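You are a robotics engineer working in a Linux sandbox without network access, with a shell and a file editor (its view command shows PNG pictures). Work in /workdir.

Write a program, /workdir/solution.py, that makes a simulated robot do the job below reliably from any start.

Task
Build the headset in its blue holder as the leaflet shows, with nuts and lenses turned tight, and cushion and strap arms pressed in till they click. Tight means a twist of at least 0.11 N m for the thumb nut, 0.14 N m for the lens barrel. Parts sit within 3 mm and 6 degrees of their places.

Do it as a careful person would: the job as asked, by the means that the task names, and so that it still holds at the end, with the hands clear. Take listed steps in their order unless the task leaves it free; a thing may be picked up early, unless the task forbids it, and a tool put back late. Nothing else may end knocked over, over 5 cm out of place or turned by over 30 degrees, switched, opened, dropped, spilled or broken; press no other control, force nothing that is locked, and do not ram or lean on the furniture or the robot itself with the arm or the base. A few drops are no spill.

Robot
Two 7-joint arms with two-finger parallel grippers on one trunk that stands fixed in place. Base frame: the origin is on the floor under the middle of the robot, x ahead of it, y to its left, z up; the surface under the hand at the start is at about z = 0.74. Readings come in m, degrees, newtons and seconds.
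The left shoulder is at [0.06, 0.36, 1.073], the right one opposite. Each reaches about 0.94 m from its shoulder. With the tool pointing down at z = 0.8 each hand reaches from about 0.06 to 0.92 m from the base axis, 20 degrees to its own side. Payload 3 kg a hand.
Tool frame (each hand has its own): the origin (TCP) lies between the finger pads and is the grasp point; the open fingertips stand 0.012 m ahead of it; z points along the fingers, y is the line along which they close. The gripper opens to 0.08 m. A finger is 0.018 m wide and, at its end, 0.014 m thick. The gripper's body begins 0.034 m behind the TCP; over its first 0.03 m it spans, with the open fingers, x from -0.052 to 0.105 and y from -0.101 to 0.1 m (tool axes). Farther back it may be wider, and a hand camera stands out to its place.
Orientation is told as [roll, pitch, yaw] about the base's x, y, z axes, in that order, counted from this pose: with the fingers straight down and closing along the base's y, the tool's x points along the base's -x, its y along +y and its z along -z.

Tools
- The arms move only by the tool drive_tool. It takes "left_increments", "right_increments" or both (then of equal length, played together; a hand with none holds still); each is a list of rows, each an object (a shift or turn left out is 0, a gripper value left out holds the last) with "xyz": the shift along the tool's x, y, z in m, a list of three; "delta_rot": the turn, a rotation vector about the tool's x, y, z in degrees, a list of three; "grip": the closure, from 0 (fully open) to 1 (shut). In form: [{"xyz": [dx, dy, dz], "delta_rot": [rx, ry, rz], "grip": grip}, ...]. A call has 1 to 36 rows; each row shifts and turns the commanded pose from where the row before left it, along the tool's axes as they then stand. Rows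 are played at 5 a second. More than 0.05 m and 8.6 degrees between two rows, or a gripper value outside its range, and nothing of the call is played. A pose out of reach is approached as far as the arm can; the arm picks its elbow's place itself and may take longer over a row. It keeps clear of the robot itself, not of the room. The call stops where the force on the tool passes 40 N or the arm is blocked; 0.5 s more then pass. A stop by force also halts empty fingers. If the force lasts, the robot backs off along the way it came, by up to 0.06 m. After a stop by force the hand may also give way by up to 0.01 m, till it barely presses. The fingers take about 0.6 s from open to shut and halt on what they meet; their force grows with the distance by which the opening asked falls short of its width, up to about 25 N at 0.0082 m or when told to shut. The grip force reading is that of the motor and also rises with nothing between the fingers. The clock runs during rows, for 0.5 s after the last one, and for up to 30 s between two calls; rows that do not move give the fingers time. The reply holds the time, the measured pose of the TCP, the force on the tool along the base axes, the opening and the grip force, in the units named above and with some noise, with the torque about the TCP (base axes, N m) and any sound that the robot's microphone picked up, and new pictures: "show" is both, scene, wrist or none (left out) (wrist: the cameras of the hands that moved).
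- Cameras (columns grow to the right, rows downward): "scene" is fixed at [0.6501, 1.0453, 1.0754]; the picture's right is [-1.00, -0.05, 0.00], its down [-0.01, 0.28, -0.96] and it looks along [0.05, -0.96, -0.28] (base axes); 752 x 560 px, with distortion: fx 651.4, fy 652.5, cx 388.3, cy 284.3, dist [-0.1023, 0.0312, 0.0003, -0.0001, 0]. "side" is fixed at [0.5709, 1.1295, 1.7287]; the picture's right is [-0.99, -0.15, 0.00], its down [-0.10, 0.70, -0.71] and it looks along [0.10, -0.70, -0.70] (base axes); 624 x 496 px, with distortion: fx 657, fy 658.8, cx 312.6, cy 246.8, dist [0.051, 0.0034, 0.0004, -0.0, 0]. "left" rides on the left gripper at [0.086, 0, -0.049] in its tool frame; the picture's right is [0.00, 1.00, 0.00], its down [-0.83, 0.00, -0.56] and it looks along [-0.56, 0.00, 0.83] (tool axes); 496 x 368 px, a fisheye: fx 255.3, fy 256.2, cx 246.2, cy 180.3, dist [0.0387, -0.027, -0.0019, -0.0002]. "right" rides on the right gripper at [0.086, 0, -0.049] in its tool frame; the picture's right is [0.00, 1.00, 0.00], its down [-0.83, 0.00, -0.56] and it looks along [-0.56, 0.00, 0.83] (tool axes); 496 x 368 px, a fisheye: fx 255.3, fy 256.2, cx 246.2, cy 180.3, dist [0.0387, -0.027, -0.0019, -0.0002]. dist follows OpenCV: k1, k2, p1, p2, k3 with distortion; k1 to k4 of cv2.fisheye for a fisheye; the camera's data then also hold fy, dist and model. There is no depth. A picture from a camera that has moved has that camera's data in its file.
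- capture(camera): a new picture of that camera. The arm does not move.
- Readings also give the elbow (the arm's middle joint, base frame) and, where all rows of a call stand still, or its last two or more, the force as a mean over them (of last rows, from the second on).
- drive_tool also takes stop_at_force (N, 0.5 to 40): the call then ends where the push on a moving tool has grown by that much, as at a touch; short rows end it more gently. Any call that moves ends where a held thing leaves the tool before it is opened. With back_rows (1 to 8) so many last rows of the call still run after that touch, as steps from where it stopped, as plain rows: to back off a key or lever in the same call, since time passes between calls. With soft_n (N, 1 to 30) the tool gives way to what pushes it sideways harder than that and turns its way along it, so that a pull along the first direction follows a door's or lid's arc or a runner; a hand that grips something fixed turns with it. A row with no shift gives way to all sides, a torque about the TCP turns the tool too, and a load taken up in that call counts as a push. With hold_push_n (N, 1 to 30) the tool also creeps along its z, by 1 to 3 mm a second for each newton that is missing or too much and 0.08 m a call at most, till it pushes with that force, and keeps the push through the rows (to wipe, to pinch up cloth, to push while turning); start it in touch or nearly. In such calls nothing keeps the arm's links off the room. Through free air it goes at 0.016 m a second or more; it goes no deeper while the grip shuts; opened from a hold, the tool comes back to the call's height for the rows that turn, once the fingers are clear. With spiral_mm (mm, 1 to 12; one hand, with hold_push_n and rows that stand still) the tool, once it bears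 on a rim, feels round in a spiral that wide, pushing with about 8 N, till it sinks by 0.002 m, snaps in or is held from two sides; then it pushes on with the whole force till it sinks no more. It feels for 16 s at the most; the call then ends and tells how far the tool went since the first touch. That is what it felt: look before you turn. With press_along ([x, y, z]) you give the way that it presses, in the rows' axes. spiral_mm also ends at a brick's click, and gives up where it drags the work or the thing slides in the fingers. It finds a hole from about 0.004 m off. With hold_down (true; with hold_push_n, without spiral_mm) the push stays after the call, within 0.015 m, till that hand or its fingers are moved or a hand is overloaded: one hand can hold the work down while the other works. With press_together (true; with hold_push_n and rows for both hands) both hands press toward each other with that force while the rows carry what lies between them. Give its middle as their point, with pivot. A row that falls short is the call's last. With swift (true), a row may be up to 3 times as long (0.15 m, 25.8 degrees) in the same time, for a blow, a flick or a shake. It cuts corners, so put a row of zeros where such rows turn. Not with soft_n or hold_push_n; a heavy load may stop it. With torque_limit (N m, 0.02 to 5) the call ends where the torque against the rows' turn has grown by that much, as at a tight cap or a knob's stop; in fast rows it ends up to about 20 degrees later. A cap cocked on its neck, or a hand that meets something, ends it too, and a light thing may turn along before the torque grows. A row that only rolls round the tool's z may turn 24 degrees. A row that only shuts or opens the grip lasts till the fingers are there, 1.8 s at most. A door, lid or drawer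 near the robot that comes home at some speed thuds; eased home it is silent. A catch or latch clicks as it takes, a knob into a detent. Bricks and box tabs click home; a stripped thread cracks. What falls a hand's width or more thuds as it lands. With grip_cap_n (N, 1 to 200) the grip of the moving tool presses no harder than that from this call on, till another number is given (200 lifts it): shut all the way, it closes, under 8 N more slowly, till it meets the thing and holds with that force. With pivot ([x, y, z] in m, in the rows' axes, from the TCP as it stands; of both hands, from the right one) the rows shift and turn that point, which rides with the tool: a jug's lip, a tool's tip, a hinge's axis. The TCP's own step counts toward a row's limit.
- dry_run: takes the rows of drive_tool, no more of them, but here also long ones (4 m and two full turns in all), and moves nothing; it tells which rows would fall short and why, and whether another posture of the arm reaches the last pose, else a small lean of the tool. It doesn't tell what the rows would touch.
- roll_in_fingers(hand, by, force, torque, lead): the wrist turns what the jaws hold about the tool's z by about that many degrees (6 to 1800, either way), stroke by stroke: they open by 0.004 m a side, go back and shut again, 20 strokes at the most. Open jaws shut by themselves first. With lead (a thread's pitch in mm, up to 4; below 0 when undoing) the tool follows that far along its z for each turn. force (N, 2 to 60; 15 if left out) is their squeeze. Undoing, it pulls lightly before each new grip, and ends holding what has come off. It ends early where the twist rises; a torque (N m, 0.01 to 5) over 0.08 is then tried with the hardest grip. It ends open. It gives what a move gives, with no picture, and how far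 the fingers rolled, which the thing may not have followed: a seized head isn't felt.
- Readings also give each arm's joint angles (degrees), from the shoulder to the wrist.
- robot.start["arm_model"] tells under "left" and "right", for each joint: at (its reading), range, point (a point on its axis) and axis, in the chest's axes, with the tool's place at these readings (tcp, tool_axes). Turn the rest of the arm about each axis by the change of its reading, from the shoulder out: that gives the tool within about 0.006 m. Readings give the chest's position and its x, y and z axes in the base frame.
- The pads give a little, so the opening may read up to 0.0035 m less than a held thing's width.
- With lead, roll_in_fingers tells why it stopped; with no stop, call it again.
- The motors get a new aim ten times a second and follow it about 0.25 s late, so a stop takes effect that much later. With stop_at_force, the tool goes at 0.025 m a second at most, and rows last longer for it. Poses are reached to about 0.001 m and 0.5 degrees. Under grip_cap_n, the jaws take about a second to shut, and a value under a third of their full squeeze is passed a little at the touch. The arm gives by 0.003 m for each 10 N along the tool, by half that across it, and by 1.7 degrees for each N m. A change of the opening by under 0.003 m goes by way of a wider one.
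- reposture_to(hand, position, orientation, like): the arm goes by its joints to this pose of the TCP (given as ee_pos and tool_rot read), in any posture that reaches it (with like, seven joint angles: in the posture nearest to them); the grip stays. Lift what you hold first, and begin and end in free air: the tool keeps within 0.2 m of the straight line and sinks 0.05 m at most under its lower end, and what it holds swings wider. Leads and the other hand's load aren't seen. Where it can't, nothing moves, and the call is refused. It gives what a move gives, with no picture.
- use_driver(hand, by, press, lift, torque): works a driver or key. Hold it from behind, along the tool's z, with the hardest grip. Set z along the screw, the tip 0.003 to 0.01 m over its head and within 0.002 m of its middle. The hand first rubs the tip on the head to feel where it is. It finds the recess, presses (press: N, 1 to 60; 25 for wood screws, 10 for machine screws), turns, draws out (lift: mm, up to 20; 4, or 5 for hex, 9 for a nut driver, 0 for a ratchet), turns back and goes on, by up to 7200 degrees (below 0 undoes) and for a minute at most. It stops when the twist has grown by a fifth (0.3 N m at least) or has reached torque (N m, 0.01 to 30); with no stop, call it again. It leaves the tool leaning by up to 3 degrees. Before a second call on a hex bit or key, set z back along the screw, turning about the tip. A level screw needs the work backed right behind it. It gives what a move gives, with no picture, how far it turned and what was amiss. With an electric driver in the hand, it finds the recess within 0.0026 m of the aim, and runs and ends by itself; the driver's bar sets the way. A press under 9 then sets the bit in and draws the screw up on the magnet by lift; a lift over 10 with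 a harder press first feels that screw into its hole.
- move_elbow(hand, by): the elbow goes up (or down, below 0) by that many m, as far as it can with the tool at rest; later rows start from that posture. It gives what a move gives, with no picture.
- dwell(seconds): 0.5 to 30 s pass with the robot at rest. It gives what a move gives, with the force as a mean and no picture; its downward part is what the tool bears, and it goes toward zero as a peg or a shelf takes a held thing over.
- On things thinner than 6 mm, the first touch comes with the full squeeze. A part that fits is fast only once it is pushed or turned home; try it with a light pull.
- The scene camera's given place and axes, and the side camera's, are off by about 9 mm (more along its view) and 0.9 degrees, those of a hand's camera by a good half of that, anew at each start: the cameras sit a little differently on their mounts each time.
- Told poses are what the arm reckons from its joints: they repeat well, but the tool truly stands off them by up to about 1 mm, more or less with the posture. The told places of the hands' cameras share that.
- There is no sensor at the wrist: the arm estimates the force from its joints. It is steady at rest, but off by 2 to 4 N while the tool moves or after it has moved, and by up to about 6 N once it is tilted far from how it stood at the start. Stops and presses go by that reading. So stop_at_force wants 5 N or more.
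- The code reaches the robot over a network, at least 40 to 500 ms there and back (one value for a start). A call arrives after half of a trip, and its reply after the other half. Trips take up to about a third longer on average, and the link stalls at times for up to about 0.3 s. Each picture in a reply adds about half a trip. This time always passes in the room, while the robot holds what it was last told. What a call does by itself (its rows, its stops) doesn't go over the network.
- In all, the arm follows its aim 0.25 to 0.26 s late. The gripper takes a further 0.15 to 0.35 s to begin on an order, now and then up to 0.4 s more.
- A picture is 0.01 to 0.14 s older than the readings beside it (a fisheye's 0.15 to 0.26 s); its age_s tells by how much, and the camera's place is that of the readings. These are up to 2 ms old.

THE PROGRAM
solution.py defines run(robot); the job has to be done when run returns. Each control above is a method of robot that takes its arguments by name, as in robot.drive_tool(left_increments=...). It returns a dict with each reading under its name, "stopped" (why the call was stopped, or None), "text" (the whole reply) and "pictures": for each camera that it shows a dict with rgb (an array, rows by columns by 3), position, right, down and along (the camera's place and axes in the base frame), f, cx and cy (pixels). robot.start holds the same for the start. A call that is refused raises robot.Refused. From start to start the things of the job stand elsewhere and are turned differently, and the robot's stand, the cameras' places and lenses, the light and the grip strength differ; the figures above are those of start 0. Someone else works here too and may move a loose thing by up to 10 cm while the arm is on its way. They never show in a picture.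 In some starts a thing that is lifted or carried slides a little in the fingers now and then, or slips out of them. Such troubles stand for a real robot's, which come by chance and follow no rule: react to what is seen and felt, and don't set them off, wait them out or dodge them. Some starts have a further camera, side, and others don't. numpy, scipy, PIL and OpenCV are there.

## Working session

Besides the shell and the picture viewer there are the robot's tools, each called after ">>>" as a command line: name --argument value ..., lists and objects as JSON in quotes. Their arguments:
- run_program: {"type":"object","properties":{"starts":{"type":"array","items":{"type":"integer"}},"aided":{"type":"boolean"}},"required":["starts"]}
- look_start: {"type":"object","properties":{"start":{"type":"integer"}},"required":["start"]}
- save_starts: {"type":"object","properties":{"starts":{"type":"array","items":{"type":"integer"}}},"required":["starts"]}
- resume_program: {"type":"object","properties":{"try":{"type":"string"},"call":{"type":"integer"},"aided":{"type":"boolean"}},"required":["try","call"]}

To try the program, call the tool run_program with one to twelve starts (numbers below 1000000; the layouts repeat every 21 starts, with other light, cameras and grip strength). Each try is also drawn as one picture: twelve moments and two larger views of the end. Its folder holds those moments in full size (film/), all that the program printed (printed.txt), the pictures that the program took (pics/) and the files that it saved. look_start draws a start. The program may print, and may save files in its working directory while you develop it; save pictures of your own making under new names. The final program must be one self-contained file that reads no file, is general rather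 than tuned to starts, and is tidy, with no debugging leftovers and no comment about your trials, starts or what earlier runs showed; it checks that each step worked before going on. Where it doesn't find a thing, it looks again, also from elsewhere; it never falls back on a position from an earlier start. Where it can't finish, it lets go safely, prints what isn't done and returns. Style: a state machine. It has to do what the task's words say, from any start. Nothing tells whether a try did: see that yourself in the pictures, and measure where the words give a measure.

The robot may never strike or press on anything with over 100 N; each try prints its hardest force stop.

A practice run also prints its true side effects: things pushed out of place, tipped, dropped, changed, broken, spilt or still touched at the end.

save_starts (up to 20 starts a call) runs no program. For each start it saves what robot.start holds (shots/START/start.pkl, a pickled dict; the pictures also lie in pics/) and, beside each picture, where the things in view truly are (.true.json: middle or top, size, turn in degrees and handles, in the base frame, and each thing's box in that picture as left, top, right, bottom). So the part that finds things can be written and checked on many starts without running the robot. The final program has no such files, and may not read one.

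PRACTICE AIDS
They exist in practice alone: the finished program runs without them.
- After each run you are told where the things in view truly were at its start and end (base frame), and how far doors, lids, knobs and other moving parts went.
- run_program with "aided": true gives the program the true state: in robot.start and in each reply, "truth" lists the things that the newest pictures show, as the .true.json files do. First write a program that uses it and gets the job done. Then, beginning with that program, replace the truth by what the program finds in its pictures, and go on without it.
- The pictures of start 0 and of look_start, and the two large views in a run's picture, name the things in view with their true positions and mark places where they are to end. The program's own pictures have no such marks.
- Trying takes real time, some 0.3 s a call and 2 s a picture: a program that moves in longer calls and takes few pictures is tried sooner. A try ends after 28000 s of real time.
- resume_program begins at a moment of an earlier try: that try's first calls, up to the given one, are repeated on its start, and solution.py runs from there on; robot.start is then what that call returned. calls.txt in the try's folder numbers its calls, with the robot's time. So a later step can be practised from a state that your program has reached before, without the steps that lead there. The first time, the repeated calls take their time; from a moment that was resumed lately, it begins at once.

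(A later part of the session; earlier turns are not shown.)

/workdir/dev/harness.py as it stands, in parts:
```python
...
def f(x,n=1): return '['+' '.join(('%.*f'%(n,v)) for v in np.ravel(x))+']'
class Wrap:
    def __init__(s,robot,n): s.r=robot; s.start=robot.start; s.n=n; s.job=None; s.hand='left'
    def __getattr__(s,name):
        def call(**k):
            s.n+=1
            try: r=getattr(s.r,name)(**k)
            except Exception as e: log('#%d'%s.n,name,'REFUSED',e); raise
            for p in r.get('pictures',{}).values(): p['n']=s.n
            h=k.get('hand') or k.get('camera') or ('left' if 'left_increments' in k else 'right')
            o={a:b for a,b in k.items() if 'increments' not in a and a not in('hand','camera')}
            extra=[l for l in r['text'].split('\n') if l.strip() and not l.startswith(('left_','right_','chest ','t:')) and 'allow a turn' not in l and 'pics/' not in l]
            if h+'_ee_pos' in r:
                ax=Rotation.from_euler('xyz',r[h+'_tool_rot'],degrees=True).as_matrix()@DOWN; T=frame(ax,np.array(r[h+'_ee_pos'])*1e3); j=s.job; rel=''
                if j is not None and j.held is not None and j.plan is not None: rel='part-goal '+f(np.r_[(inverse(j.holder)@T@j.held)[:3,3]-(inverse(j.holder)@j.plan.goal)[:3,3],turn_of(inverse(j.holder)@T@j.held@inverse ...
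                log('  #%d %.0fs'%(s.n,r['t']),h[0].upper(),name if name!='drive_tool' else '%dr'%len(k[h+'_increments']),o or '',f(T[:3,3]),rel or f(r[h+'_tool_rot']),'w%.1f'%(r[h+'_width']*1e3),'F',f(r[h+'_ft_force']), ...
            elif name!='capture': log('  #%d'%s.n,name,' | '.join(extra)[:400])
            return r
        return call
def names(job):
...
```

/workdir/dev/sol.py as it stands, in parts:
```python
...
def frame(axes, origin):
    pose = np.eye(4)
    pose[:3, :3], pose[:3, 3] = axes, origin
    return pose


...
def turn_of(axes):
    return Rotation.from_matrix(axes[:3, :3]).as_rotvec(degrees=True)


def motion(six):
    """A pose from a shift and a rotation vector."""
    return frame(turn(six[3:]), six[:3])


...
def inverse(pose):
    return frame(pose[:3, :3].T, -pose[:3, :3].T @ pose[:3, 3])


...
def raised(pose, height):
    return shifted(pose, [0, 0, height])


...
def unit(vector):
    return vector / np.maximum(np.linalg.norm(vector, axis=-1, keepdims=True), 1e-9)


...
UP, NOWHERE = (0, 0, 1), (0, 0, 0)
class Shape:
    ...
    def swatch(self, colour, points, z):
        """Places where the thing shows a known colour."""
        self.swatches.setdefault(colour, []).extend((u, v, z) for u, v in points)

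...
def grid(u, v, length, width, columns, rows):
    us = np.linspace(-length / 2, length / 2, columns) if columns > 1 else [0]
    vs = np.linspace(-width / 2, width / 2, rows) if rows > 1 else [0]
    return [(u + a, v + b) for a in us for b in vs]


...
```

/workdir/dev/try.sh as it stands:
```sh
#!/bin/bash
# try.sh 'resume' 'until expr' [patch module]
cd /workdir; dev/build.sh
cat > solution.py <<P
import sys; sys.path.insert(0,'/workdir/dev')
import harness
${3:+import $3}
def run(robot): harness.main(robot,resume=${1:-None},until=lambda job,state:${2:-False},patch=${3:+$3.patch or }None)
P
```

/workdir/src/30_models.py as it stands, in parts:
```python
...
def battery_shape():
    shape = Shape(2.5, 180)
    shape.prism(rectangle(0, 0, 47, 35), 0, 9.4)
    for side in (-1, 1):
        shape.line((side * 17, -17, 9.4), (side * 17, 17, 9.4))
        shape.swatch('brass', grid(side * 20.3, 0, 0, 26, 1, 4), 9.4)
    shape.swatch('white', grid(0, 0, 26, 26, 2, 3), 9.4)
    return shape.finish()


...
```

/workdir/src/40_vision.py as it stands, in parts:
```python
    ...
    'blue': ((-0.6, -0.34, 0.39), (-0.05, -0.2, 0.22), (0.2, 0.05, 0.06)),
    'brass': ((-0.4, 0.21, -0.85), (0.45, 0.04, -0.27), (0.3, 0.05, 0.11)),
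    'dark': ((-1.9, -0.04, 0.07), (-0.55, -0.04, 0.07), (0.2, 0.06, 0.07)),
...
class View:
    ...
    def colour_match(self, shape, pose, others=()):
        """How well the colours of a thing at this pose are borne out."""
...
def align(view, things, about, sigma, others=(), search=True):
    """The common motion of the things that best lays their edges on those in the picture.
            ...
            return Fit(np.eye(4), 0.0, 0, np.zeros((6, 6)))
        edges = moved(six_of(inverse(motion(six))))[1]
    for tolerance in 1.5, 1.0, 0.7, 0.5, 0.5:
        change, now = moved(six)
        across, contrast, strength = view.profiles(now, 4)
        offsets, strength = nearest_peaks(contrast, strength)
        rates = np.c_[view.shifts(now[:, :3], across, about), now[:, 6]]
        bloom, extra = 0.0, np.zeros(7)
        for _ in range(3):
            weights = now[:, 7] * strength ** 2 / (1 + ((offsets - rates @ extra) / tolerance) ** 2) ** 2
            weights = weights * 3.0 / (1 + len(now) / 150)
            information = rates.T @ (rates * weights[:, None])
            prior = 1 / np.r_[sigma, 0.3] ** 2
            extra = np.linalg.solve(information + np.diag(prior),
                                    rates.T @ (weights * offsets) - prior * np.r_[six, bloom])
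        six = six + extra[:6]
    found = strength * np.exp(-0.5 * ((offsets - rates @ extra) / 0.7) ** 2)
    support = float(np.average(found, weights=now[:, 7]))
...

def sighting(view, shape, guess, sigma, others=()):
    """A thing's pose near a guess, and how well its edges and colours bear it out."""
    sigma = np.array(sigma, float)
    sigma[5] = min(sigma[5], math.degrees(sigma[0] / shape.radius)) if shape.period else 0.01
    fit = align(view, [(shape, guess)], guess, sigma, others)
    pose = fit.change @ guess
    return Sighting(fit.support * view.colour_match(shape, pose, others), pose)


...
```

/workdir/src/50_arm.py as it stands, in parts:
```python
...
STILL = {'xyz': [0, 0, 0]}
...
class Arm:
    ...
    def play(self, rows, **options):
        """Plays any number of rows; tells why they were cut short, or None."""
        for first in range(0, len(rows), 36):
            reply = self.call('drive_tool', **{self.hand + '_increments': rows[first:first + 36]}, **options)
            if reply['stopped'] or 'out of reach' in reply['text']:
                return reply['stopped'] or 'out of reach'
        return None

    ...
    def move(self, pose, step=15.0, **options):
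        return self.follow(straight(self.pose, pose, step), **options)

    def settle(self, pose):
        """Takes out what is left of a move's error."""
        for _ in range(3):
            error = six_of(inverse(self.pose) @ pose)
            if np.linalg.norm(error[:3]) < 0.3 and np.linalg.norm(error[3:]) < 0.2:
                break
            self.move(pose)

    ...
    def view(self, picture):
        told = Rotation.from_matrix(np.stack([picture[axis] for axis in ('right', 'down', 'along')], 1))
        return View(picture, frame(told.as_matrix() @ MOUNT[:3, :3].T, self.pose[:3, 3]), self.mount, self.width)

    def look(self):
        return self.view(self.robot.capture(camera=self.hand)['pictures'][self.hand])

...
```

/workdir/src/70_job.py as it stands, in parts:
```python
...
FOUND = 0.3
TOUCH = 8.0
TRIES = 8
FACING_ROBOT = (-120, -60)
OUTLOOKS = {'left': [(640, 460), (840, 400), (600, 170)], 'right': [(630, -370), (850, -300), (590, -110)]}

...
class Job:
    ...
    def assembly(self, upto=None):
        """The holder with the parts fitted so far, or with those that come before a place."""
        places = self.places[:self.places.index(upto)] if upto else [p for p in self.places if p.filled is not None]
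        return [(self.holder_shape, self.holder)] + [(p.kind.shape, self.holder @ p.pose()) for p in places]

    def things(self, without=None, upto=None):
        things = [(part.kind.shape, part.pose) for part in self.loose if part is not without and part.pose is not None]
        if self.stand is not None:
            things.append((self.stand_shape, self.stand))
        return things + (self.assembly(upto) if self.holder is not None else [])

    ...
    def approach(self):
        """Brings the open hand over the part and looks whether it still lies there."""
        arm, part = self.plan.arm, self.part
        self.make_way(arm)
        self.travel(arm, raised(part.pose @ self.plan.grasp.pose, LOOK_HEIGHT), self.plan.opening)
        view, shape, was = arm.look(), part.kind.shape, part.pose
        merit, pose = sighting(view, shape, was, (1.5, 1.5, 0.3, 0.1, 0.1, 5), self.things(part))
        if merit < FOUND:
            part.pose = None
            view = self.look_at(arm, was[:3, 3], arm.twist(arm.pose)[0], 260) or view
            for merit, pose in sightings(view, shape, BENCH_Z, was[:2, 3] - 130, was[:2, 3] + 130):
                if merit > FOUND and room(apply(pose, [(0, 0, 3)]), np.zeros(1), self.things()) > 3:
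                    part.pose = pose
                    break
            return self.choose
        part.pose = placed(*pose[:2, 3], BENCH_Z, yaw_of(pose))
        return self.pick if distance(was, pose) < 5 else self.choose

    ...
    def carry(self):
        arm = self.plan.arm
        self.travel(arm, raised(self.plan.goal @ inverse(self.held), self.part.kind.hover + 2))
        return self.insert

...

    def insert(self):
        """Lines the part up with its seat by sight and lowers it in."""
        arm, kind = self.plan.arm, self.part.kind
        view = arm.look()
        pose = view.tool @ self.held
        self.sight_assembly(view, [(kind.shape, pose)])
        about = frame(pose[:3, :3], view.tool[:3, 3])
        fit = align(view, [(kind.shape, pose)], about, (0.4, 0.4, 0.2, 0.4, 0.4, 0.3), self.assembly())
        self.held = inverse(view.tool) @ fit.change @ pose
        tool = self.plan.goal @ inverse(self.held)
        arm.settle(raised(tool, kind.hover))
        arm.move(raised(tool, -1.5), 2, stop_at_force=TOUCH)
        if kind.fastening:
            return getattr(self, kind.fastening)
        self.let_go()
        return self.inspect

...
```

View /workdir/v/a.png

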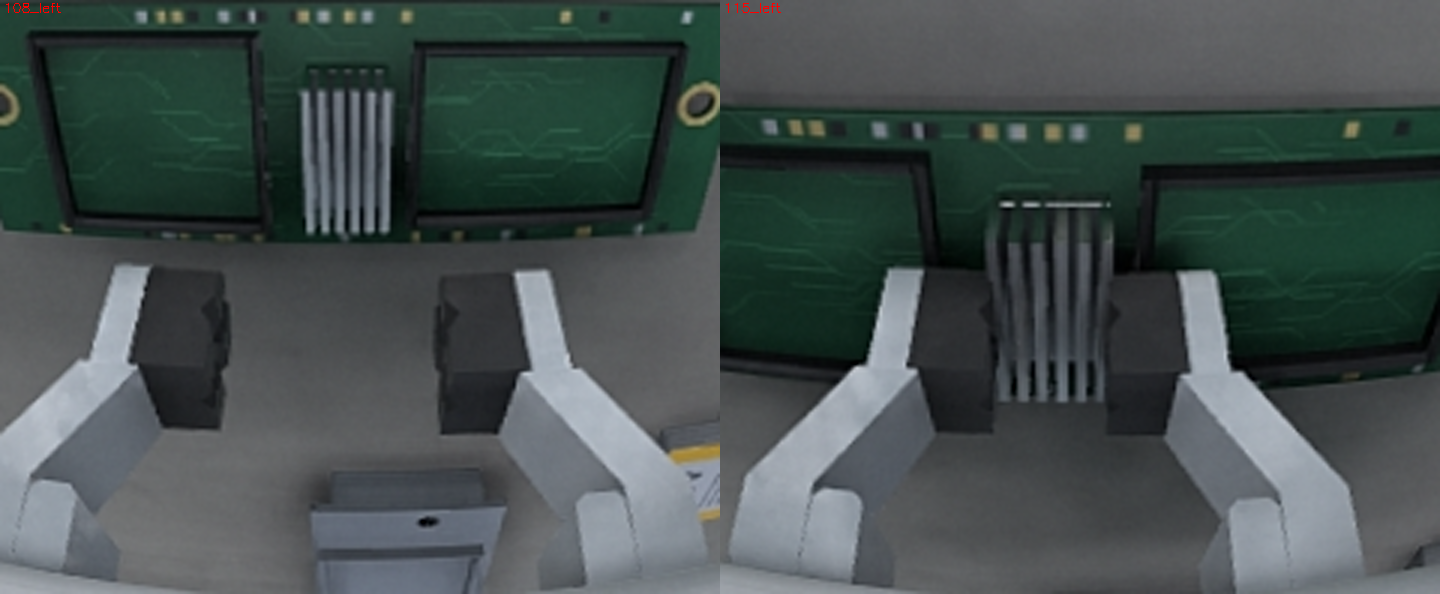

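```bash
cd /workdir && python3 - <<'E'
import re
s=open('dev/harness.py').read()
s=s.replace("""s.job=None; s.hand='left'""","""s.job=None; s.cmd={}""")
s=s.replace("""j=s.job; rel=''
""","""j=s.job; rel=''
                if name=='drive_tool' and not r['stopped'] and h in s.cmd and not set(o)-{'stop_at_force'}:
                    for row in k[h+'_increments']: s.cmd[h]=s.cmd[h]@motion(np.r_[np.array(row.get('xyz',[0,0,0]))*1e3,row.get('delta_rot',[0,0,0])])
                    extra=['lag'+f(np.r_[T[:3,3]-s.cmd[h][:3,3],turn_of(inverse(s.cmd[h])@T)],1)]+extra
                else: s.cmd[h]=T
""")
open('dev/harness.py','w').write(s)
s=open('src/40_vision.py').read()
s=s.replace("'brass': ((-0.4, 0.21, -0.85), (0.45, 0.04, -0.27), (0.3, 0.05, 0.11)),","'brass': ((-0.65, 0.25, -1.3), (0.45, 0.06, -0.2), (0.3, 0.05, 0.13)),")
s=s.replace("    'navy'","    'label': ((-0.1, -0.05, 0.08), (0.6, -0.01, 0.02), (0.1, 0.03, 0.04)),\n    'navy'")
open('src/40_vision.py','w').write(s)
s=open('src/30_models.py').read()
s=s.replace("shape.swatch('white', grid(0, 0, 26, 26, 2, 3), 9.4)","shape.swatch('label', grid(0, 0, 26, 26, 2, 3), 9.4)")
open('src/30_models.py','w').write(s)
s=open('src/70_job.py').read()
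s=s.replace("""        merit, pose = sighting(view, shape, was, (1.5, 1.5, 0.3, 0.1, 0.1, 5), self.things(part))
        if merit < FOUND:
""","""        fit = align(view, [(shape, was)], was, lying(shape, 1.5), self.things(part))
        pose = fit.change @ was
        if fit.support < 0.5 and fit.support * view.colour_match(shape, pose) < FOUND:
""")
s=s.replace("""self.part.kind.hover + 2))""","""self.part.kind.hover + 8))""")
s=s.replace("""        about = frame(pose[:3, :3], view.tool[:3, 3])
        fit = align(view, [(kind.shape, pose)], about, (0.4, 0.4, 0.2, 0.4, 0.4, 0.3), self.assembly())
        self.held = inverse(view.tool) @ fit.change @ pose
""","""        self.sight_load(view)
""")
s=s.replace("""    def insert(self):""",'''    def sight_load(self, view):
        """Corrects how the part sits in the fingers, where it may have slid."""
        shape, pose = self.part.kind.shape, view.tool @ self.held
        across = unit(np.cross(view.tool[:3, 1], UP))
        about = frame(np.stack([across, view.tool[:3, 1], np.cross(across, view.tool[:3, 1])], 1), view.tool[:3, 3])
        stayed, slid = (align(view, [(shape, pose)], about, sigma, self.assembly()) for sigma in (STAYED, SLID))
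        fit = slid if slid.support > stayed.support + 0.06 else stayed
        self.held = inverse(view.tool) @ fit.change @ pose
        return fit.support

    def insert(self):''')
s=s.replace("TRIES = 8\n","TRIES = 8\nSTAYED, SLID = (0.3, 0.3, 0.3, 0.3, 0.4, 0.3), (0.7, 0.3, 3.5, 0.5, 2.5, 0.5)\n")
s=s.replace("""        arm.settle(raised(tool, kind.hover))
        arm.move(raised(tool, -1.5), 2, stop_at_force=TOUCH)
""","""        arm.settle(raised(tool, kind.hover))
        arm.move(raised(tool, -1.5), 2, stop_at_force=TOUCH)
        if not kind.fastening and arm.pose[2, 3] - tool[2, 3] > 2:
            arm.play([STILL] * 3, hold_push_n=10, spiral_mm=3, press_along=(-arm.pose[2, :3]).tolist())
        self.sight_load(arm.look())
""")
open('src/70_job.py','w').write(s)
s=open('src/40_vision.py').read()
s=s.replace('''def sighting(view, shape, guess, sigma, others=()):
    """A thing's pose near a guess, and how well its edges and colours bear it out."""
    sigma = np.array(sigma, float)
    sigma[5] = min(sigma[5], math.degrees(sigma[0] / shape.radius)) if shape.period else 0.01
''','''def lying(shape, doubt):
    """How far off a thing that lies on the bench may be, along and about each axis."""
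    return doubt, doubt, 0.3, 0.1, 0.1, min(5.0, math.degrees(doubt / shape.radius)) if shape.period else 0.01


def sighting(view, shape, guess, sigma, others=()):
    """A thing's pose near a guess, and how well its edges and colours bear it out."""
    sigma = np.array(sigma, float)
    sigma[5] = min(sigma[5], math.degrees(sigma[0] / shape.radius)) if shape.period else 0.01
''')
open('src/40_vision.py','w').write(s)
s=open('src/50_arm.py').read()
s=s.replace("for _ in range(3):\n            error","for _ in range(2):\n            error")
open('src/50_arm.py','w').write(s)
E
dev/try.sh "('008_start16',126)" "job.places[8].filled is not None or sum(job.tries.values())>22"
```

```text
(no output)
```

>>> resume_program --try "008_start16" --call 126

```text
start 16: the program ran to its end; ended at 496 s after 125 calls; force stops 0; side effects: none; picture: runs/009_start16/film.png
truly, at the start (base frame, m): main board middle [0.741, 0.399, 0.746], turned -90.0 degrees; flat battery middle [0.873, 0.508, 0.745], turned 179.0 degrees; cooling fan middle [0.606, 0.397, 0.745], turned -67.0 degrees; screen carrier middle [0.941, 0.415, 0.749], turned 180.0 degrees; visor housing middle [0.823, -0.232, 0.757], turned -88.0 degrees; camera module middle [0.564, 0.267, 0.748], turned 96.0 degrees; eye screen middle [0.804, 0.59, 0.745], turned -135.0 degrees; camera module middle [0.59, 0.318, 0.748], turned 97.0 degrees; eye screen middle [0.654, 0.495, 0.745], turned 69.0 degrees; thumb nut middle [0.581, -0.076, 0.748], turned 164.0 degrees; lens barrel middle [0.591, 0.03, 0.751], turned 37.0 degrees; strap arm middle [0.584, 0.148, 0.745], turned 97.0 degrees; thumb nut middle [0.66, 0.025, 0.748], turned 146.0 degrees; lens barrel middle [0.584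, -0.227, 0.751], turned 78.0 degrees; strap arm middle [0.658, 0.113, 0.745], turned -91.0 degrees; face cushion middle [0.699, -0.16, 0.767], turned -94.0 degrees
truly, at the end (base frame, m): main board middle [0.777, 0.148, 0.766], turned -99.0 degrees; flat battery middle [0.765, 0.189, 0.769], turned -95.0 degrees; screen carrier middle [0.766, 0.15, 0.771], turned -89.0 degrees; visor housing middle [0.76, 0.149, 0.783], turned -89.0 degrees; camera module middle [0.726, 0.102, 0.76], turned 91.0 degrees; eye screen middle [0.765, 0.182, 0.782], turned -89.0 degrees; camera module middle [0.725, 0.196, 0.76], turned -179.0 degrees; eye screen middle [0.766, 0.118, 0.782], turned 1.0 degrees; thumb nut middle [0.581, -0.076, 0.748], turned 164.0 degrees; lens barrel middle [0.591, 0.03, 0.751], turned 37.0 degrees; strap arm middle [0.584, 0.148, 0.745], turned 97.0 degrees; thumb nut middle [0.66, 0.025, 0.748], turned 146.0 degrees; lens barrel middle [0.584, -0.227, 0.751], turned 78.0 degrees; strap arm middle [0.569, -0.139, 0.745], turned 150.0 degrees; face cushion middle [0.699, -0.16, 0.767], turned -94.0 degrees; front cover middle [0.76, 0.149, 0.775], turned -89.0 degrees
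done ['visor housing'] calls 251 real 246
```

```bash
cd /workdir && cut -c1-250 runs/009_start16/log.txt | sed 's/stopped in row/STOP/; s/(left hand): the force on the tool changed by as much as was asked//' | cut -c1-215
```

```text
resumed ('008_start16', 126) approach
APPROACH @126 battery <- battery left tilt 20 final cost 2.9 open 50 [873.4 506.9 178.1]
  #127 239s L 21r  [860.4 507.6 804.4] [-0.1 19.8 178.3] w50.0 F [0.9 -0.2 1.8] T [-0.15 0.23 0.22] q4 68 q7 -182 
     fit p128 battery sup 0.67 n101 [0.22 -1.15 -0.02 0.00 0.01 -0.12]
PICK @128
  #129 241s L 3r  [861.2 508.3 781.5] [-0.1 19.8 177.8] w50.0 F [0.9 -0.5 1.4] T [-0.31 0.33 0.15] q4 66 q7 -183 lag[0.0 -0.2 0.4 0.0 -0.2 0.2]
  #130 242s L 2r  [861.2 508.6 781.9] [-0.1 19.8 177.8] w50.0 F [1.0 -0.6 1.3] T [-0.26 0.25 0.06] q4 66 q7 -183 lag[0.0 -0.1 1.3 0.1 -0.4 0.3]
  #131 243s L 2r  [861.1 508.6 780.9] [0.3 20.5 177.9] w50.0 F [1.1 -0.9 0.7] T [-0.25 0.19 0.12] q4 67 q7 -183 lag[-0.1 -0.0 1.1 -0.2 0.1 0.4]
  #132 245s L 7r {'stop_at_force': 8.0} [861.0 508.8 758.9] [0.0 19.7 178.3] w50.0 F [1.3 -1.8 0.3] T [-0.01 0.28 0.28] q4 64 q7 -183 lag[-0.3 0.2 1.0 -0.1 -0.2 0.1]
  #133 247s L 2r  [861.1 508.9 759.1] [0.0 19.8 178.3] w35.2 F [1.1 -1.3 0.2] T [-0.03 0.19 0.20] q4 64 q7 -183 lag[-0.2 0.3 1.2 -0.1 -0.1 0.1]
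     fit p134 battery sup 0.74 n87 [-0.02 -0.37 -0.01 0.00 0.01 0.10]
CARRY @134
  #135 253s L 26r  [765.6 176.9 792.2] part-goal [-0.30 -0.10 16.00 -0.05 -0.05 -0.09] w35.2 F [2.4 -1.8 0.2] T [-0.11 0.16 0.14] q4 71 q7 -61 lag[-1.0 1.0 0.9 0.1 -0.1 0.3]
INSERT @135
     fit p136 holder sup 0.45 n567 [0.00 0.68 -0.48 -0.01 0.00 0.01]
     fit p136 battery sup 0.74 n87 [0.16 -0.05 -0.01 -0.02 0.43 0.01]
     fit p136 battery sup 0.79 n87 [0.22 -0.06 0.02 -0.05 1.11 -0.06]
  #137 254s L 2r  [766.6 176.5 784.9] part-goal [0.20 0.31 9.20 0.41 0.08 -0.06] w35.2 F [2.6 -0.4 0.0] T [-0.26 0.22 0.23] q4 71 q7 -61 lag[-0.9 0.7 1.1 -0.3 -0.1 0.2]
  #138 255s L 2r  [766.7 176.5 785.0] part-goal [0.23 0.26 9.28 -0.06 -0.02 -0.09] w35.2 F [2.3 -0.5 0.7] T [-0.32 0.23 0.20] q4 70 q7 -61 lag[-0.6 0.5 1.3 -0.3 -0.1 0.3]
  #139 257s L 7r {'stop_at_force': 8.0} [767.0 176.3 782.4] part-goal [0.46 0.56 6.66 0.03 -0.12 0.07] w35.2 F [1.5 0.6 2.4] T [-0.32 0.05 0.08] q4 70 q7 -61 STOP 5 ; the com
  #140 274s L 3r {'hold_push_n': 10, 'spiral_mm': 3, 'press_along': [-0.32886664673858323, -0.0016482468670595551, 0.9443749318703802]} [764.1 175.5 781.5] part-goal [1.27 -1.64 5.78 -0.07 -0.02 -3.39] w35.2 F [-0.6
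     fit p141 battery sup 0.71 n84 [0.15 0.01 -0.03 -0.02 0.43 0.02]
     fit p141 battery sup 0.77 n84 [0.23 0.02 0.04 -0.06 1.36 -0.00]
  #142 276s L 2r  [764.1 175.5 781.6] [-0.1 19.3 -93.5] w41.2 F [1.3 0.0 0.7] T [-0.22 0.04 0.10] q4 72 q7 -63 lag[0.0 0.0 0.1 0.1 -0.0 -0.1]
INSPECT @142
  #143 277s L 4r  [763.9 178.0 817.5] [-0.1 19.2 -94.0] w41.2 F [2.4 0.7 0.2] T [-0.28 0.19 -0.02] q4 74 q7 -64 lag[-0.1 2.5 -4.0 -0.0 -0.1 0.4]
     fit p144 holder sup 0.40 n879 [1.22 -0.14 0.19 -0.00 0.01 0.10]
     fit p144 battery sup 0.20 n103 [1.12 -0.40 0.35 0.00 0.09 0.15]
CHOOSE @144
APPROACH @144 screen carrier <- screen carrier left tilt 40 stage cost 2.4 open 70 [940.8 413.3 179.4]
  #145 279s L 3r  [763.9 178.3 827.1] [-0.1 19.3 -94.0] w41.2 F [2.6 -0.3 0.4] T [-0.31 0.24 -0.03] q4 75 q7 -65 lag[-0.1 2.8 -4.9 -0.0 0.0 0.4]
  #146 280s L 3r  [763.7 178.3 828.1] [-0.1 19.3 -94.0] w41.2 F [2.0 0.2 0.6] T [-0.22 0.23 -0.13] q4 75 q7 -65 lag[-0.3 2.8 -4.8 -0.0 0.0 0.4]
  #147 286s L 23r  [919.0 412.3 808.4] [0.0 39.7 179.4] w70.1 F [3.0 -0.3 1.3] T [-0.30 0.43 0.23] q4 62 q7 -163 lag[1.3 0.6 -4.6 -0.2 -0.4 0.3]
     fit p148 screen carrier sup 0.42 n406 [-0.47 -1.50 -0.11 0.00 0.00 -0.04]
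  #149 287s L 4r  [918.9 412.5 828.1] [0.1 39.7 179.4] w70.1 F [2.0 -0.4 1.4] T [-0.33 0.38 0.00] q4 64 q7 -163 lag[1.4 0.8 -4.9 -0.3 -0.4 0.3]
  #150 289s L 5r  [910.1 413.8 913.8] [-0.1 30.3 179.3] w80.0 F [2.3 -0.2 0.3] T [-0.10 0.23 0.13] q4 67 q7 -169 lag[2.1 1.2 -4.9 -0.2 -0.1 0.4]
CHOOSE @151
APPROACH @151 screen carrier <- screen carrier left tilt 40 stage cost 2.5 open 70 [941.9 414.5 179.4]
  #152 292s L 8r  [919.9 414.5 808.0] [-0.4 39.8 179.2] w69.9 F [1.6 0.1 1.7] T [-0.25 0.21 0.23] q4 62 q7 -163 lag[1.9 0.9 -4.8 -0.0 -0.3 0.5]
     fit p153 screen carrier sup 0.45 n406 [-0.09 -0.27 -0.21 0.00 0.01 -0.15]
PICK @153
  #154 293s L 3r  [920.0 415.2 785.6] [0.3 39.9 179.6] w69.9 F [1.1 -0.4 1.4] T [-0.19 0.05 0.21] q4 58 q7 -164 lag[1.7 1.1 -4.1 -0.1 -0.4 0.3]
  #155 294s L 2r  [919.8 414.9 783.9] [0.1 40.3 179.2] w69.9 F [1.7 0.6 1.1] T [-0.38 0.22 0.25] q4 58 q7 -164 lag[1.5 1.0 -5.2 -0.3 -0.1 0.3]
  #156 295s L 2r  [920.2 415.1 785.2] [0.1 40.3 179.2] w69.9 F [1.3 -0.6 0.8] T [-0.32 0.38 0.17] q4 58 q7 -164 lag[1.6 1.0 -5.0 -0.4 0.2 0.4]
  #157 297s L 7r {'stop_at_force': 8.0} [920.1 415.3 763.4] [-0.1 39.7 179.4] w69.9 F [1.3 1.2 1.1] T [-0.33 0.28 0.17] q4 55 q7 -165 lag[1.8 1.2 -4.6 -0.2 -0.1 0.3]
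  #158 299s L 2r  [920.1 415.3 763.4] [-0.1 39.7 179.3] w55.3 F [1.4 1.1 1.3] T [-0.41 0.12 0.25] q4 55 q7 -165 lag[1.8 1.2 -4.6 -0.3 -0.1 0.4]
     fit p159 screen carrier sup 0.44 n314 [0.80 0.22 -0.03 0.00 -0.01 0.27]
SET_DOWN @159
  #160 303s L 14r  [709.5 320.1 779.6] part-goal [0.44 0.57 16.16 -0.01 0.15 -0.12] w55.3 F [3.0 0.7 1.0] T [-0.47 0.48 0.17] q4 119 q7 -138 lag[1.6 2.6 -4.1 -0.3 -0.1 0.6]
  #161 305s L 7r {'stop_at_force': 8.0} [709.3 320.6 763.4] part-goal [0.06 0.36 -0.03 -0.01 -0.23 -0.04] w55.3 F [1.0 1.6 2.8] T [-0.37 0.37 0.12] q4 118 q7 -138 lag[1.9 2.7 -3.6 -0.5 -0.1 0.5]
  #162 306s L 2r  [709.2 320.5 763.3] [0.2 39.7 179.9] w61.2 F [1.0 1.3 2.4] T [-0.48 0.45 0.24] q4 118 q7 -138 lag[1.8 2.6 -3.7 -0.5 -0.1 0.5]
  #163 308s L 4r  [708.9 321.1 807.9] [0.2 39.7 179.9] w61.2 F [0.8 0.3 1.3] T [-0.28 0.22 0.05] q4 121 q7 -137 lag[1.6 3.2 -4.1 -0.5 -0.1 0.5]
CHOOSE @163
APPROACH @163 screen carrier <- screen carrier left tilt 10 final cost 0.2 open 70 [730.4 319.9 180.0]
  #164 310s L 6r  [730.1 319.7 806.0] [0.1 9.8 -179.7] w70.1 F [1.5 0.2 -0.3] T [-0.22 0.24 -0.09] q4 105 q7 -157 lag[1.8 2.6 -4.5 0.0 -0.3 0.3]
     fit p165 screen carrier sup 0.32 n406 [0.25 0.09 -0.12 0.00 0.00 -0.13]
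  #166 312s L 4r  [730.0 319.8 826.1] [0.0 9.8 -179.7] w70.1 F [1.1 0.4 0.5] T [-0.27 0.13 -0.08] q4 106 q7 -157 lag[1.8 2.7 -4.4 0.1 -0.3 0.3]
  #167 313s L 5r  [745.4 319.9 916.1] [0.1 15.0 -179.8] w80.0 F [2.1 -0.3 -0.2] T [-0.22 0.24 0.06] q4 107 q7 -159 lag[2.1 2.3 -4.2 -0.0 -0.3 0.4]
CHOOSE @168
APPROACH @168 screen carrier <- screen carrier left tilt 10 final cost 0.2 open 70 [730.7 320.0 179.8]
  #169 316s L 8r  [730.7 320.0 805.9] [-0.1 10.1 179.8] w69.9 F [-0.1 -0.2 1.1] T [-0.18 -0.11 0.17] q4 105 q7 -156 lag[2.0 2.5 -4.5 0.1 -0.2 0.4]
     fit p170 screen carrier sup 0.37 n406 [0.49 0.11 -0.15 0.00 0.01 -0.00]
PICK @170
  #171 317s L 3r  [729.5 319.4 783.7] [-0.2 10.1 179.8] w69.9 F [2.3 0.8 0.0] T [-0.24 0.26 -0.04] q4 104 q7 -155 lag[1.8 2.0 -4.2 0.3 -0.1 0.4]
  #172 318s L 2r  [729.5 319.6 783.5] [0.5 9.8 179.9] w69.9 F [1.2 0.5 0.5] T [-0.33 0.24 0.25] q4 104 q7 -156 lag[1.6 1.7 -4.1 -0.2 -0.3 0.3]
  #173 319s L 2r  [730.0 321.1 783.3] [-0.2 10.1 179.8] w69.9 F [2.0 -0.3 0.7] T [-0.32 0.19 0.02] q4 104 q7 -155 lag[1.9 2.9 -4.2 0.0 -0.2 0.2]
  #174 321s L 7r {'stop_at_force': 8.0} [729.6 319.8 761.5] [-0.2 10.2 179.8] w69.9 F [1.2 0.2 1.5] T [-0.39 0.18 -0.06] q4 103 q7 -154 lag[1.7 2.8 -4.1 0.2 -0.0 0.2]
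  #175 323s L 2r  [729.6 319.6 761.6] [-0.2 10.2 179.4] w55.3 F [1.0 0.8 1.5] T [-0.33 0.20 0.00] q4 103 q7 -155 lag[1.7 2.6 -4.0 0.2 -0.0 0.6]
     fit p176 screen carrier sup 0.36 n357 [0.75 0.74 -0.03 0.00 0.01 -0.11]
CARRY @176
  #177 328s L 21r  [766.5 149.1 834.2] part-goal [-0.41 0.84 55.75 -0.03 -0.06 -0.12] w55.3 F [1.7 -1.4 -1.2] T [-0.12 0.28 0.08] q4 73 q7 -63 lag[0.9 2.3 -4.0 -0.1 0.2 0.7]
INSERT @177
     fit p178 holder sup 0.56 n212 [-0.25 0.34 0.07 0.00 -0.00 -0.06]
     fit p178 screen carrier sup 0.35 n361 [-0.01 -0.08 -0.19 0.03 0.06 0.07]
     fit p178 screen carrier sup 0.55 n363 [-0.04 -0.39 -1.57 -0.38 0.12 -0.02]
  #179 330s L 2r  [766.5 148.9 827.0] part-goal [-0.05 -0.03 46.91 -0.42 0.06 0.41] w55.3 F [2.3 0.6 -0.1] T [-0.16 0.48 0.30] q4 73 q7 -63 lag[1.0 2.4 -4.1 0.4 0.3 0.3]
  #180 331s L 2r  [766.4 149.0 826.9] part-goal [0.02 0.10 46.81 0.17 -0.34 -0.09] w55.3 F [2.0 0.3 -1.1] T [-0.19 0.24 0.24] q4 74 q7 -63 lag[1.0 2.6 -4.3 0.2 -0.1 0.4]
  #181 336s L 26r {'stop_at_force': 8.0} [766.9 149.0 786.0] part-goal [-0.01 0.66 5.91 0.37 -0.34 -0.02] w55.3 F [1.7 0.5 0.3] T [-0.37 0.38 0.10] q4 72 q7 -62 STOP 25 ; the
  #182 354s L 3r {'hold_push_n': 10, 'spiral_mm': 3, 'press_along': [-0.1684893795650026, -0.010322073930933012, 0.9856494223422267]} [767.4 149.6 784.4] part-goal [-0.78 1.03 4.31 0.08 0.06 0.53] w55.3 F [-5.8 2.3 
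     fit p183 screen carrier sup 0.45 n353 [0.10 0.04 0.01 -0.02 -0.58 -0.22]
     fit p183 screen carrier sup 0.51 n350 [-0.10 -0.01 0.15 -0.11 -1.02 -0.36]
  #184 356s L 2r  [767.2 149.5 784.5] [0.3 10.1 -90.0] w61.2 F [1.2 0.3 -0.2] T [-0.32 0.19 0.09] q4 72 q7 -62 lag[-0.2 -0.1 0.1 0.0 0.0 0.0]
INSPECT @184
  #185 357s L 4r  [768.3 149.2 821.4] [0.3 10.1 -90.0] w61.2 F [1.6 -0.7 -0.2] T [0.05 0.29 -0.09] q4 72 q7 -62 lag[0.9 -0.4 -3.0 0.0 0.0 0.0]
     fit p186 holder sup 0.64 n500 [-0.90 0.22 0.04 -0.01 -0.02 0.06]
     fit p186 screen carrier sup 0.25 n398 [-0.12 -0.09 0.33 0.00 0.02 0.11]
CHOOSE @186
APPROACH @186 left eye screen <- eye screen left tilt 10 final cost 1.4 open 58 [805.5 589.1 44.5]
  #187 359s L 3r  [768.1 149.1 823.3] [0.3 10.1 -90.0] w61.2 F [2.1 -1.0 -0.8] T [-0.09 0.27 -0.02] q4 72 q7 -62 lag[0.7 -0.5 -3.1 0.0 0.0 0.0]
  #188 361s L 3r  [768.1 149.1 823.3] [0.3 10.1 -90.0] w61.2 F [2.1 -1.0 -0.5] T [-0.07 0.29 -0.02] q4 72 q7 -62 lag[0.7 -0.5 -3.2 0.0 0.0 0.0]
  #189 362s L 3r  [768.1 149.1 823.3] [0.3 10.1 -90.0] w61.2 F [1.8 -1.0 -0.5] T [-0.04 0.29 -0.09] q4 72 q7 -62 lag[0.7 -0.5 -3.2 0.0 0.0 0.0]
  #190 363s L 3r  [768.1 149.1 823.3] [0.3 10.1 -90.0] w61.2 F [1.9 -0.8 -0.1] T [-0.09 0.27 0.02] q4 72 q7 -62 lag[0.7 -0.5 -3.3 0.0 0.0 0.0]
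  #191 364s L 3r  [768.1 149.1 823.3] [0.3 10.1 -90.0] w61.2 F [1.6 -0.4 0.0] T [-0.10 0.22 0.04] q4 72 q7 -62 lag[0.7 -0.5 -3.4 0.0 0.0 0.0]
  #192 366s L 3r  [768.1 149.1 823.3] [0.3 10.1 -90.0] w61.2 F [1.6 -0.3 0.0] T [-0.08 0.27 0.04] q4 72 q7 -62 lag[0.7 -0.5 -3.5 0.0 0.0 0.0]
  #193 367s L 3r  [768.1 149.1 823.3] [0.3 10.1 -90.0] w61.2 F [1.5 -0.3 -0.1] T [-0.06 0.27 0.01] q4 72 q7 -62 lag[0.7 -0.5 -3.6 0.0 0.0 0.0]
  #194 368s L 3r  [768.1 149.1 823.3] [0.3 10.1 -90.0] w61.2 F [1.7 -0.1 0.2] T [-0.13 0.38 0.03] q4 72 q7 -62 lag[0.7 -0.5 -3.6 0.0 0.0 0.0]
  #195 369s L 3r  [768.1 149.1 823.3] [0.3 10.1 -90.0] w61.2 F [1.7 0.1 0.0] T [-0.14 0.31 -0.04] q4 72 q7 -62 lag[0.7 -0.5 -3.7 0.0 0.0 0.0]
  #196 370s L 3r  [768.0 149.1 824.3] [0.3 10.1 -90.0] w61.2 F [1.2 0.2 -0.4] T [-0.24 0.13 0.14] q4 72 q7 -62 lag[0.6 -0.5 -2.8 0.0 0.0 0.0]
  #197 375s L 18r  [805.3 588.4 802.8] [-0.1 9.9 -135.4] w58.1 F [0.7 -0.1 1.3] T [-0.17 0.14 0.24] q4 71 q7 -140 lag[0.8 -0.8 -3.4 0.1 -0.1 -0.1]
     fit p198 eye screen sup 0.76 n153 [-0.55 1.46 -0.08 -0.00 -0.01 -0.16]
PICK @198
  #199 376s L 3r  [803.4 590.2 779.7] [0.0 10.0 -135.7] w58.1 F [1.6 0.3 1.4] T [-0.30 0.28 0.17] q4 70 q7 -140 lag[0.4 0.0 -4.1 0.1 -0.1 -0.0]
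  #200 377s L 2r  [803.5 588.8 781.0] [0.0 10.1 -135.8] w58.1 F [1.2 0.7 1.5] T [-0.22 0.22 0.03] q4 70 q7 -140 lag[0.2 -0.6 -3.4 0.1 -0.0 0.2]
  #201 378s L 2r  [803.5 588.8 780.9] [0.0 10.1 -135.7] w58.1 F [0.7 0.6 1.2] T [-0.27 0.08 0.04] q4 70 q7 -140 lag[-0.1 -1.1 -2.9 0.1 0.1 0.2]
  #202 380s L 7r {'stop_at_force': 8.0} [804.2 589.0 757.9] [0.0 10.0 -135.3] w58.1 F [0.5 -0.4 0.8] T [-0.22 0.05 0.05] q4 68 q7 -139 lag[0.4 -1.4 -3.4 0.1 0.1 -0.1]
  #203 382s L 2r  [804.2 589.0 757.7] [0.0 10.0 -135.3] w42.9 F [0.1 -0.1 0.3] T [-0.25 0.02 0.04] q4 68 q7 -139 lag[0.4 -1.4 -3.6 0.1 0.1 -0.1]
     fit p204 eye screen sup 0.71 n121 [-0.58 -0.47 -0.05 -0.00 -0.02 -0.37]
CARRY @204
  #205 388s L 23r  [765.9 182.3 807.6] part-goal [-0.42 -1.14 17.95 -0.32 -0.13 -0.35] w42.9 F [2.2 0.5 0.3] T [-0.30 0.22 0.18] q4 76 q7 -64 lag[0.3 -1.2 -3.7 0.3 0.0 0.3]
INSERT @205
     fit p206 holder sup 0.46 n694 [0.30 -0.39 -0.22 -0.00 -0.01 -0.02]
     fit p206 eye screen sup 0.27 n120 [-0.59 -0.39 -0.56 -0.14 -0.09 0.11]
     fit p206 eye screen sup 0.60 n124 [0.49 0.03 -3.68 -0.07 1.93 0.09]
  #207 389s L 2r  [766.6 183.0 802.2] part-goal [-0.79 0.15 9.12 0.20 -0.18 0.27] w42.9 F [1.0 0.7 1.1] T [-0.36 0.14 0.30] q4 77 q7 -64 lag[0.3 -0.3 -3.5 0.1 -0.2 -0.0]
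  #208 390s L 2r  [766.3 181.9 802.1] part-goal [0.20 -0.23 9.02 0.00 0.11 -0.10] w42.9 F [0.9 0.4 -0.7] T [-0.31 0.16 0.18] q4 77 q7 -64 lag[0.1 -0.5 -3.5 0.1 -0.1 0.1]
  #209 392s L 7r {'stop_at_force': 8.0} [767.6 181.6 798.3] part-goal [0.60 1.26 5.22 0.50 -0.18 -0.07] w42.9 F [2.1 -0.7 -0.5] T [0.03 0.13 0.16] q4 77 q7 -64 STOP 7 ; the c
  #210 409s L 3r {'hold_push_n': 10, 'spiral_mm': 3, 'press_along': [-0.13571557243430438, -0.010374897499053667, 0.990693517138733]} [763.6 182.3 796.2] part-goal [-0.31 -1.72 3.14 3.27 0.44 -0.67] w42.9 F [10.7 -4
     fit p211 eye screen sup 0.53 n121 [0.15 0.04 0.18 0.03 -0.05 -0.01]
     fit p211 eye screen sup 0.64 n118 [0.09 0.01 0.60 0.20 -1.84 -0.11]
  #212 412s L 2r  [763.7 182.3 796.3] [3.4 8.5 -89.8] w48.8 F [1.9 1.4 0.9] T [-0.39 0.09 -0.03] q4 81 q7 -62 lag[0.1 0.0 0.1 0.0 0.1 -0.1]
INSPECT @212
  #213 413s L 4r  [760.7 185.8 830.5] [2.4 8.2 -89.4] w48.8 F [2.3 0.5 -0.1] T [-0.10 0.03 0.17] q4 83 q7 -63 lag[-2.9 3.4 -5.7 1.1 -0.2 -0.5]
     fit p214 holder sup 0.44 n849 [0.74 -1.08 0.56 0.01 0.01 -0.00]
     fit p214 eye screen sup 0.44 n153 [-0.65 0.48 0.60 -0.02 -0.06 0.13]
CHOOSE @214
APPROACH @214 right eye screen <- eye screen left tilt 10 final cost 1.4 open 58 [653.8 493.5 69.0]
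  #215 417s L 16r  [654.9 493.1 805.2] [0.2 9.8 -21.2] w58.0 F [0.7 -1.2 1.6] T [-0.12 0.16 0.18] q4 106 q7 -30 lag[-6.2 1.9 -3.2 0.4 0.6 -0.3]
     fit p216 eye screen sup 0.62 n153 [0.86 0.05 -0.09 -0.01 -0.00 -0.11]
PICK @216
  #217 419s L 3r  [654.1 495.2 780.5] [-0.1 10.2 -20.8] w58.0 F [0.9 -0.4 1.2] T [-0.06 0.08 0.08] q4 105 q7 -30 lag[-7.0 2.9 -3.1 0.6 0.8 -0.6]
  #218 420s L 2r  [655.1 493.9 779.9] [-0.1 10.2 -21.3] w58.0 F [0.7 -0.1 1.2] T [-0.30 0.09 0.10] q4 105 q7 -30 lag[-6.4 2.6 -3.6 0.6 1.0 -0.4]
  #219 421s L 2r  [654.8 493.8 780.9] [0.2 9.8 -21.3] w58.0 F [0.2 0.3 0.1] T [-0.25 0.08 0.08] q4 106 q7 -30 lag[-6.2 2.3 -3.0 0.4 0.8 -0.2]
  #220 423s L 7r {'stop_at_force': 8.0} [654.5 493.8 758.9] [0.2 9.8 -20.8] w58.0 F [0.6 -1.1 0.3] T [-0.10 -0.02 0.08] q4 105 q7 -30 lag[-6.6 1.9 -2.5 0.2 0.7 -0.5]
  #221 425s L 2r  [654.3 493.9 757.5] [0.0 10.1 -20.8] w42.9 F [0.1 -0.2 0.1] T [-0.12 0.00 0.10] q4 105 q7 -30 lag[-6.8 2.0 -3.9 0.4 0.9 -0.5]
     fit p222 eye screen sup 0.62 n121 [-0.27 0.22 -0.05 0.01 0.00 -0.47]
CARRY @222
  #223 430s L 22r  [764.3 116.3 807.7] part-goal [-0.23 -0.60 17.85 0.06 -0.03 0.24] w42.9 F [1.0 0.3 -0.1] T [-0.20 0.13 0.08] q4 68 q7 -58 lag[-2.6 3.4 -5.1 1.1 -0.0 -0.7]
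INSERT @223
     fit p224 holder sup 0.42 n694 [0.16 0.49 -0.28 0.01 0.00 -0.03]
     fit p224 eye screen sup 0.54 n121 [0.14 0.08 0.07 0.06 -0.10 -0.04]
     fit p224 eye screen sup 0.64 n120 [0.67 -0.14 -0.53 0.08 -0.98 -0.11]
  #225 432s L 2r  [765.3 116.5 799.3] part-goal [0.05 -0.24 9.18 -0.06 -0.01 -0.30] w42.9 F [1.9 0.7 -1.2] T [-0.28 0.03 0.15] q4 67 q7 -59 lag[-3.0 3.4 -4.9 1.1 -0.0 -0.3]
  #226 433s L 2r  [765.5 116.6 798.8] part-goal [-0.06 -0.04 8.68 -0.06 -0.01 -0.10] w42.9 F [2.2 0.9 -1.4] T [-0.23 0.20 0.08] q4 66 q7 -58 lag[-3.0 3.4 -5.2 1.1 -0.0 -0.2]
  #227 434s L 7r {'stop_at_force': 8.0} [766.3 116.4 796.3] part-goal [0.17 0.86 6.18 0.23 -0.11 0.15] w42.9 F [1.9 0.1 0.9] T [-0.44 0.23 0.04] q4 66 q7 -58 STOP 5 ; the com
  #228 452s L 3r {'hold_push_n': 10, 'spiral_mm': 3, 'press_along': [-0.18909544298989125, -0.0034276755701651285, 0.9819527302679298]} [766.9 118.2 795.6] part-goal [-1.42 1.79 5.49 1.33 -0.79 0.35] w42.9 F [1.3 -2
     fit p229 eye screen sup 0.67 n121 [0.07 -0.05 -0.13 0.03 0.23 -0.00]
     fit p229 eye screen sup 0.68 n120 [0.26 -0.06 -0.37 0.05 0.37 0.01]
  #230 454s L 2r  [766.8 118.2 795.7] [1.4 10.2 -88.9] w48.8 F [0.6 -0.9 1.0] T [0.00 -0.02 -0.07] q4 68 q7 -58 lag[-0.1 0.0 0.1 -0.1 0.0 -0.0]
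INSPECT @230
  #231 455s L 4r  [766.2 119.8 830.7] [0.8 10.6 -90.0] w48.8 F [1.0 0.9 1.1] T [-0.28 0.10 0.06] q4 69 q7 -59 lag[-0.8 1.6 -4.9 0.3 0.4 1.1]
     fit p232 holder sup 0.49 n938 [-0.91 1.19 0.31 -0.00 -0.01 -0.04]
     fit p232 eye screen sup 0.39 n153 [-0.28 -0.79 0.46 0.05 -0.00 -0.11]
CHOOSE @232
APPROACH @232 visor housing <- visor housing right tilt 40 final cost 2.9 open 40 [822.5 -232.8 -87.8]
  #233 460s L 18r  [399.6 470.3 1009.3] [0.0 -0.1 0.1] w48.8 F [1.5 -0.5 0.2] T [-0.21 0.13 -0.01] q4 158 q7 -14 lag[6.5 7.2 -0.0 -0.4 0.4 0.9]
  #234 467s R 32r  [826.8 -232.8 823.8] [-0.1 40.0 -177.6] w40.1 F [1.6 -0.9 -1.1] T [0.12 0.11 0.22] q4 92 q7 -134 
     fit p235 visor housing sup 0.61 n429 [-0.80 1.52 -0.42 0.00 0.00 0.02]
PICK @235
  #236 468s R 3r  [827.5 -232.2 800.3] [0.3 39.9 -177.7] w40.1 F [1.3 2.0 -0.9] T [-0.09 -0.16 -0.11] q4 90 q7 -132 lag[-0.5 -0.4 -0.7 -0.3 -0.1 -0.0]
  #237 469s R 2r  [828.4 -231.6 801.4] [0.2 40.0 -177.7] w40.1 F [1.5 2.0 -1.9] T [-0.10 -0.08 -0.19] q4 90 q7 -132 lag[-0.1 -0.2 -0.3 -0.4 -0.1 -0.1]
  #238 470s R 2r  [827.8 -231.2 801.3] [-0.4 39.9 -178.1] w40.1 F [1.8 2.2 -0.5] T [-0.19 -0.02 -0.14] q4 90 q7 -132 lag[-0.4 0.4 0.1 -0.3 -0.2 0.2]
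  #239 472s R 7r {'stop_at_force': 8.0} [827.9 -232.1 778.1] [-0.1 40.2 -177.7] w40.1 F [2.8 1.7 -0.2] T [-0.15 0.10 -0.03] q4 88 q7 -131 lag[-0.6 0.1 -0.8 -0.1 0.0 0.2]
  #240 474s R 2r  [827.9 -232.1 778.2] [0.0 40.2 -177.6] w23.4 F [2.0 2.3 -0.1] T [-0.20 -0.03 -0.15] q4 88 q7 -131 lag[-0.6 0.1 -0.7 -0.2 0.0 0.1]
     fit p241 visor housing sup 0.47 n361 [0.46 -0.40 -0.05 0.00 -0.00 0.06]
CARRY @241
  #242 479s R 21r  [764.8 149.8 830.6] part-goal [-0.13 -0.33 31.05 0.06 -0.09 0.19] w21.9 F [3.5 0.7 -1.6] T [0.02 0.32 0.03] q4 53 q7 -115 lag[0.3 0.6 -2.2 -0.1 0.1 -0.1]
INSERT @242
     fit p243 holder sup 0.40 n185 [-0.44 -0.66 0.12 0.00 -0.00 0.01]
     fit p243 visor housing sup 0.28 n353 [0.56 0.16 -0.11 0.29 -0.10 0.03]
     fit p243 visor housing sup 0.60 n359 [0.10 -0.06 -4.28 0.00 -1.74 0.02]
  #244 480s R 2r  [764.9 150.3 828.7] part-goal [-0.51 0.27 24.76 -0.18 0.21 -0.33] w21.9 F [3.3 0.8 -2.0] T [-0.01 0.15 0.03] q4 53 q7 -112 lag[0.7 0.9 -1.4 -0.2 -0.1 0.3]
  #245 481s R 2r  [764.5 149.5 828.0] part-goal [0.66 -0.05 24.06 -0.08 -0.24 0.17] w21.9 F [1.9 1.9 -0.4] T [-0.11 0.20 -0.13] q4 54 q7 -113 lag[0.7 0.5 -1.4 -0.3 -0.2 -0.0]
  #246 485s R 14r {'stop_at_force': 8.0} [765.1 150.1 807.1] part-goal [-0.08 0.90 3.12 0.42 -0.09 0.20] w21.9 F [2.3 1.2 0.0] T [-0.01 0.06 -0.02] q4 51 q7 -111 STOP 14 (right hand): the force on the tool changed b
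  #247 492s R 3r {'hold_push_n': 10, 'spiral_mm': 3, 'press_along': [-0.6743023875837234, -0.002577690179835265, 0.7384508417032423]} [763.1 148.5 807.8] part-goal [1.14 -0.72 3.79 0.92 0.50 0.84] w21.5 F [3.1 2.3 -
     fit p248 visor housing sup 0.49 n355 [0.07 -0.09 -0.17 -0.13 0.08 0.21]
     fit p248 visor housing sup 0.54 n356 [0.44 -0.03 -1.43 -0.17 2.36 0.27]
  #249 494s R 2r  [763.2 147.5 807.8] [-0.6 42.9 -179.9] w31.4 F [2.5 1.7 -1.7] T [0.05 0.04 -0.05] q4 54 q7 -110 lag[0.1 -1.0 0.0 0.0 0.0 0.0]
INSPECT @249
  #250 496s R 4r  [763.5 147.8 848.1] [-0.6 42.9 -179.9] w31.4 F [1.9 1.8 -2.3] T [-0.18 -0.02 -0.08] q4 58 q7 -111 lag[0.4 -0.7 0.3 0.0 0.0 0.0]
     fit p251 holder sup 0.58 n154 [-0.66 0.47 -0.12 -0.00 -0.02 0.11]
     fit p251 visor housing sup 0.39 n412 [-0.28 -1.30 0.10 0.27 0.04 0.76]
CHOOSE @251
```

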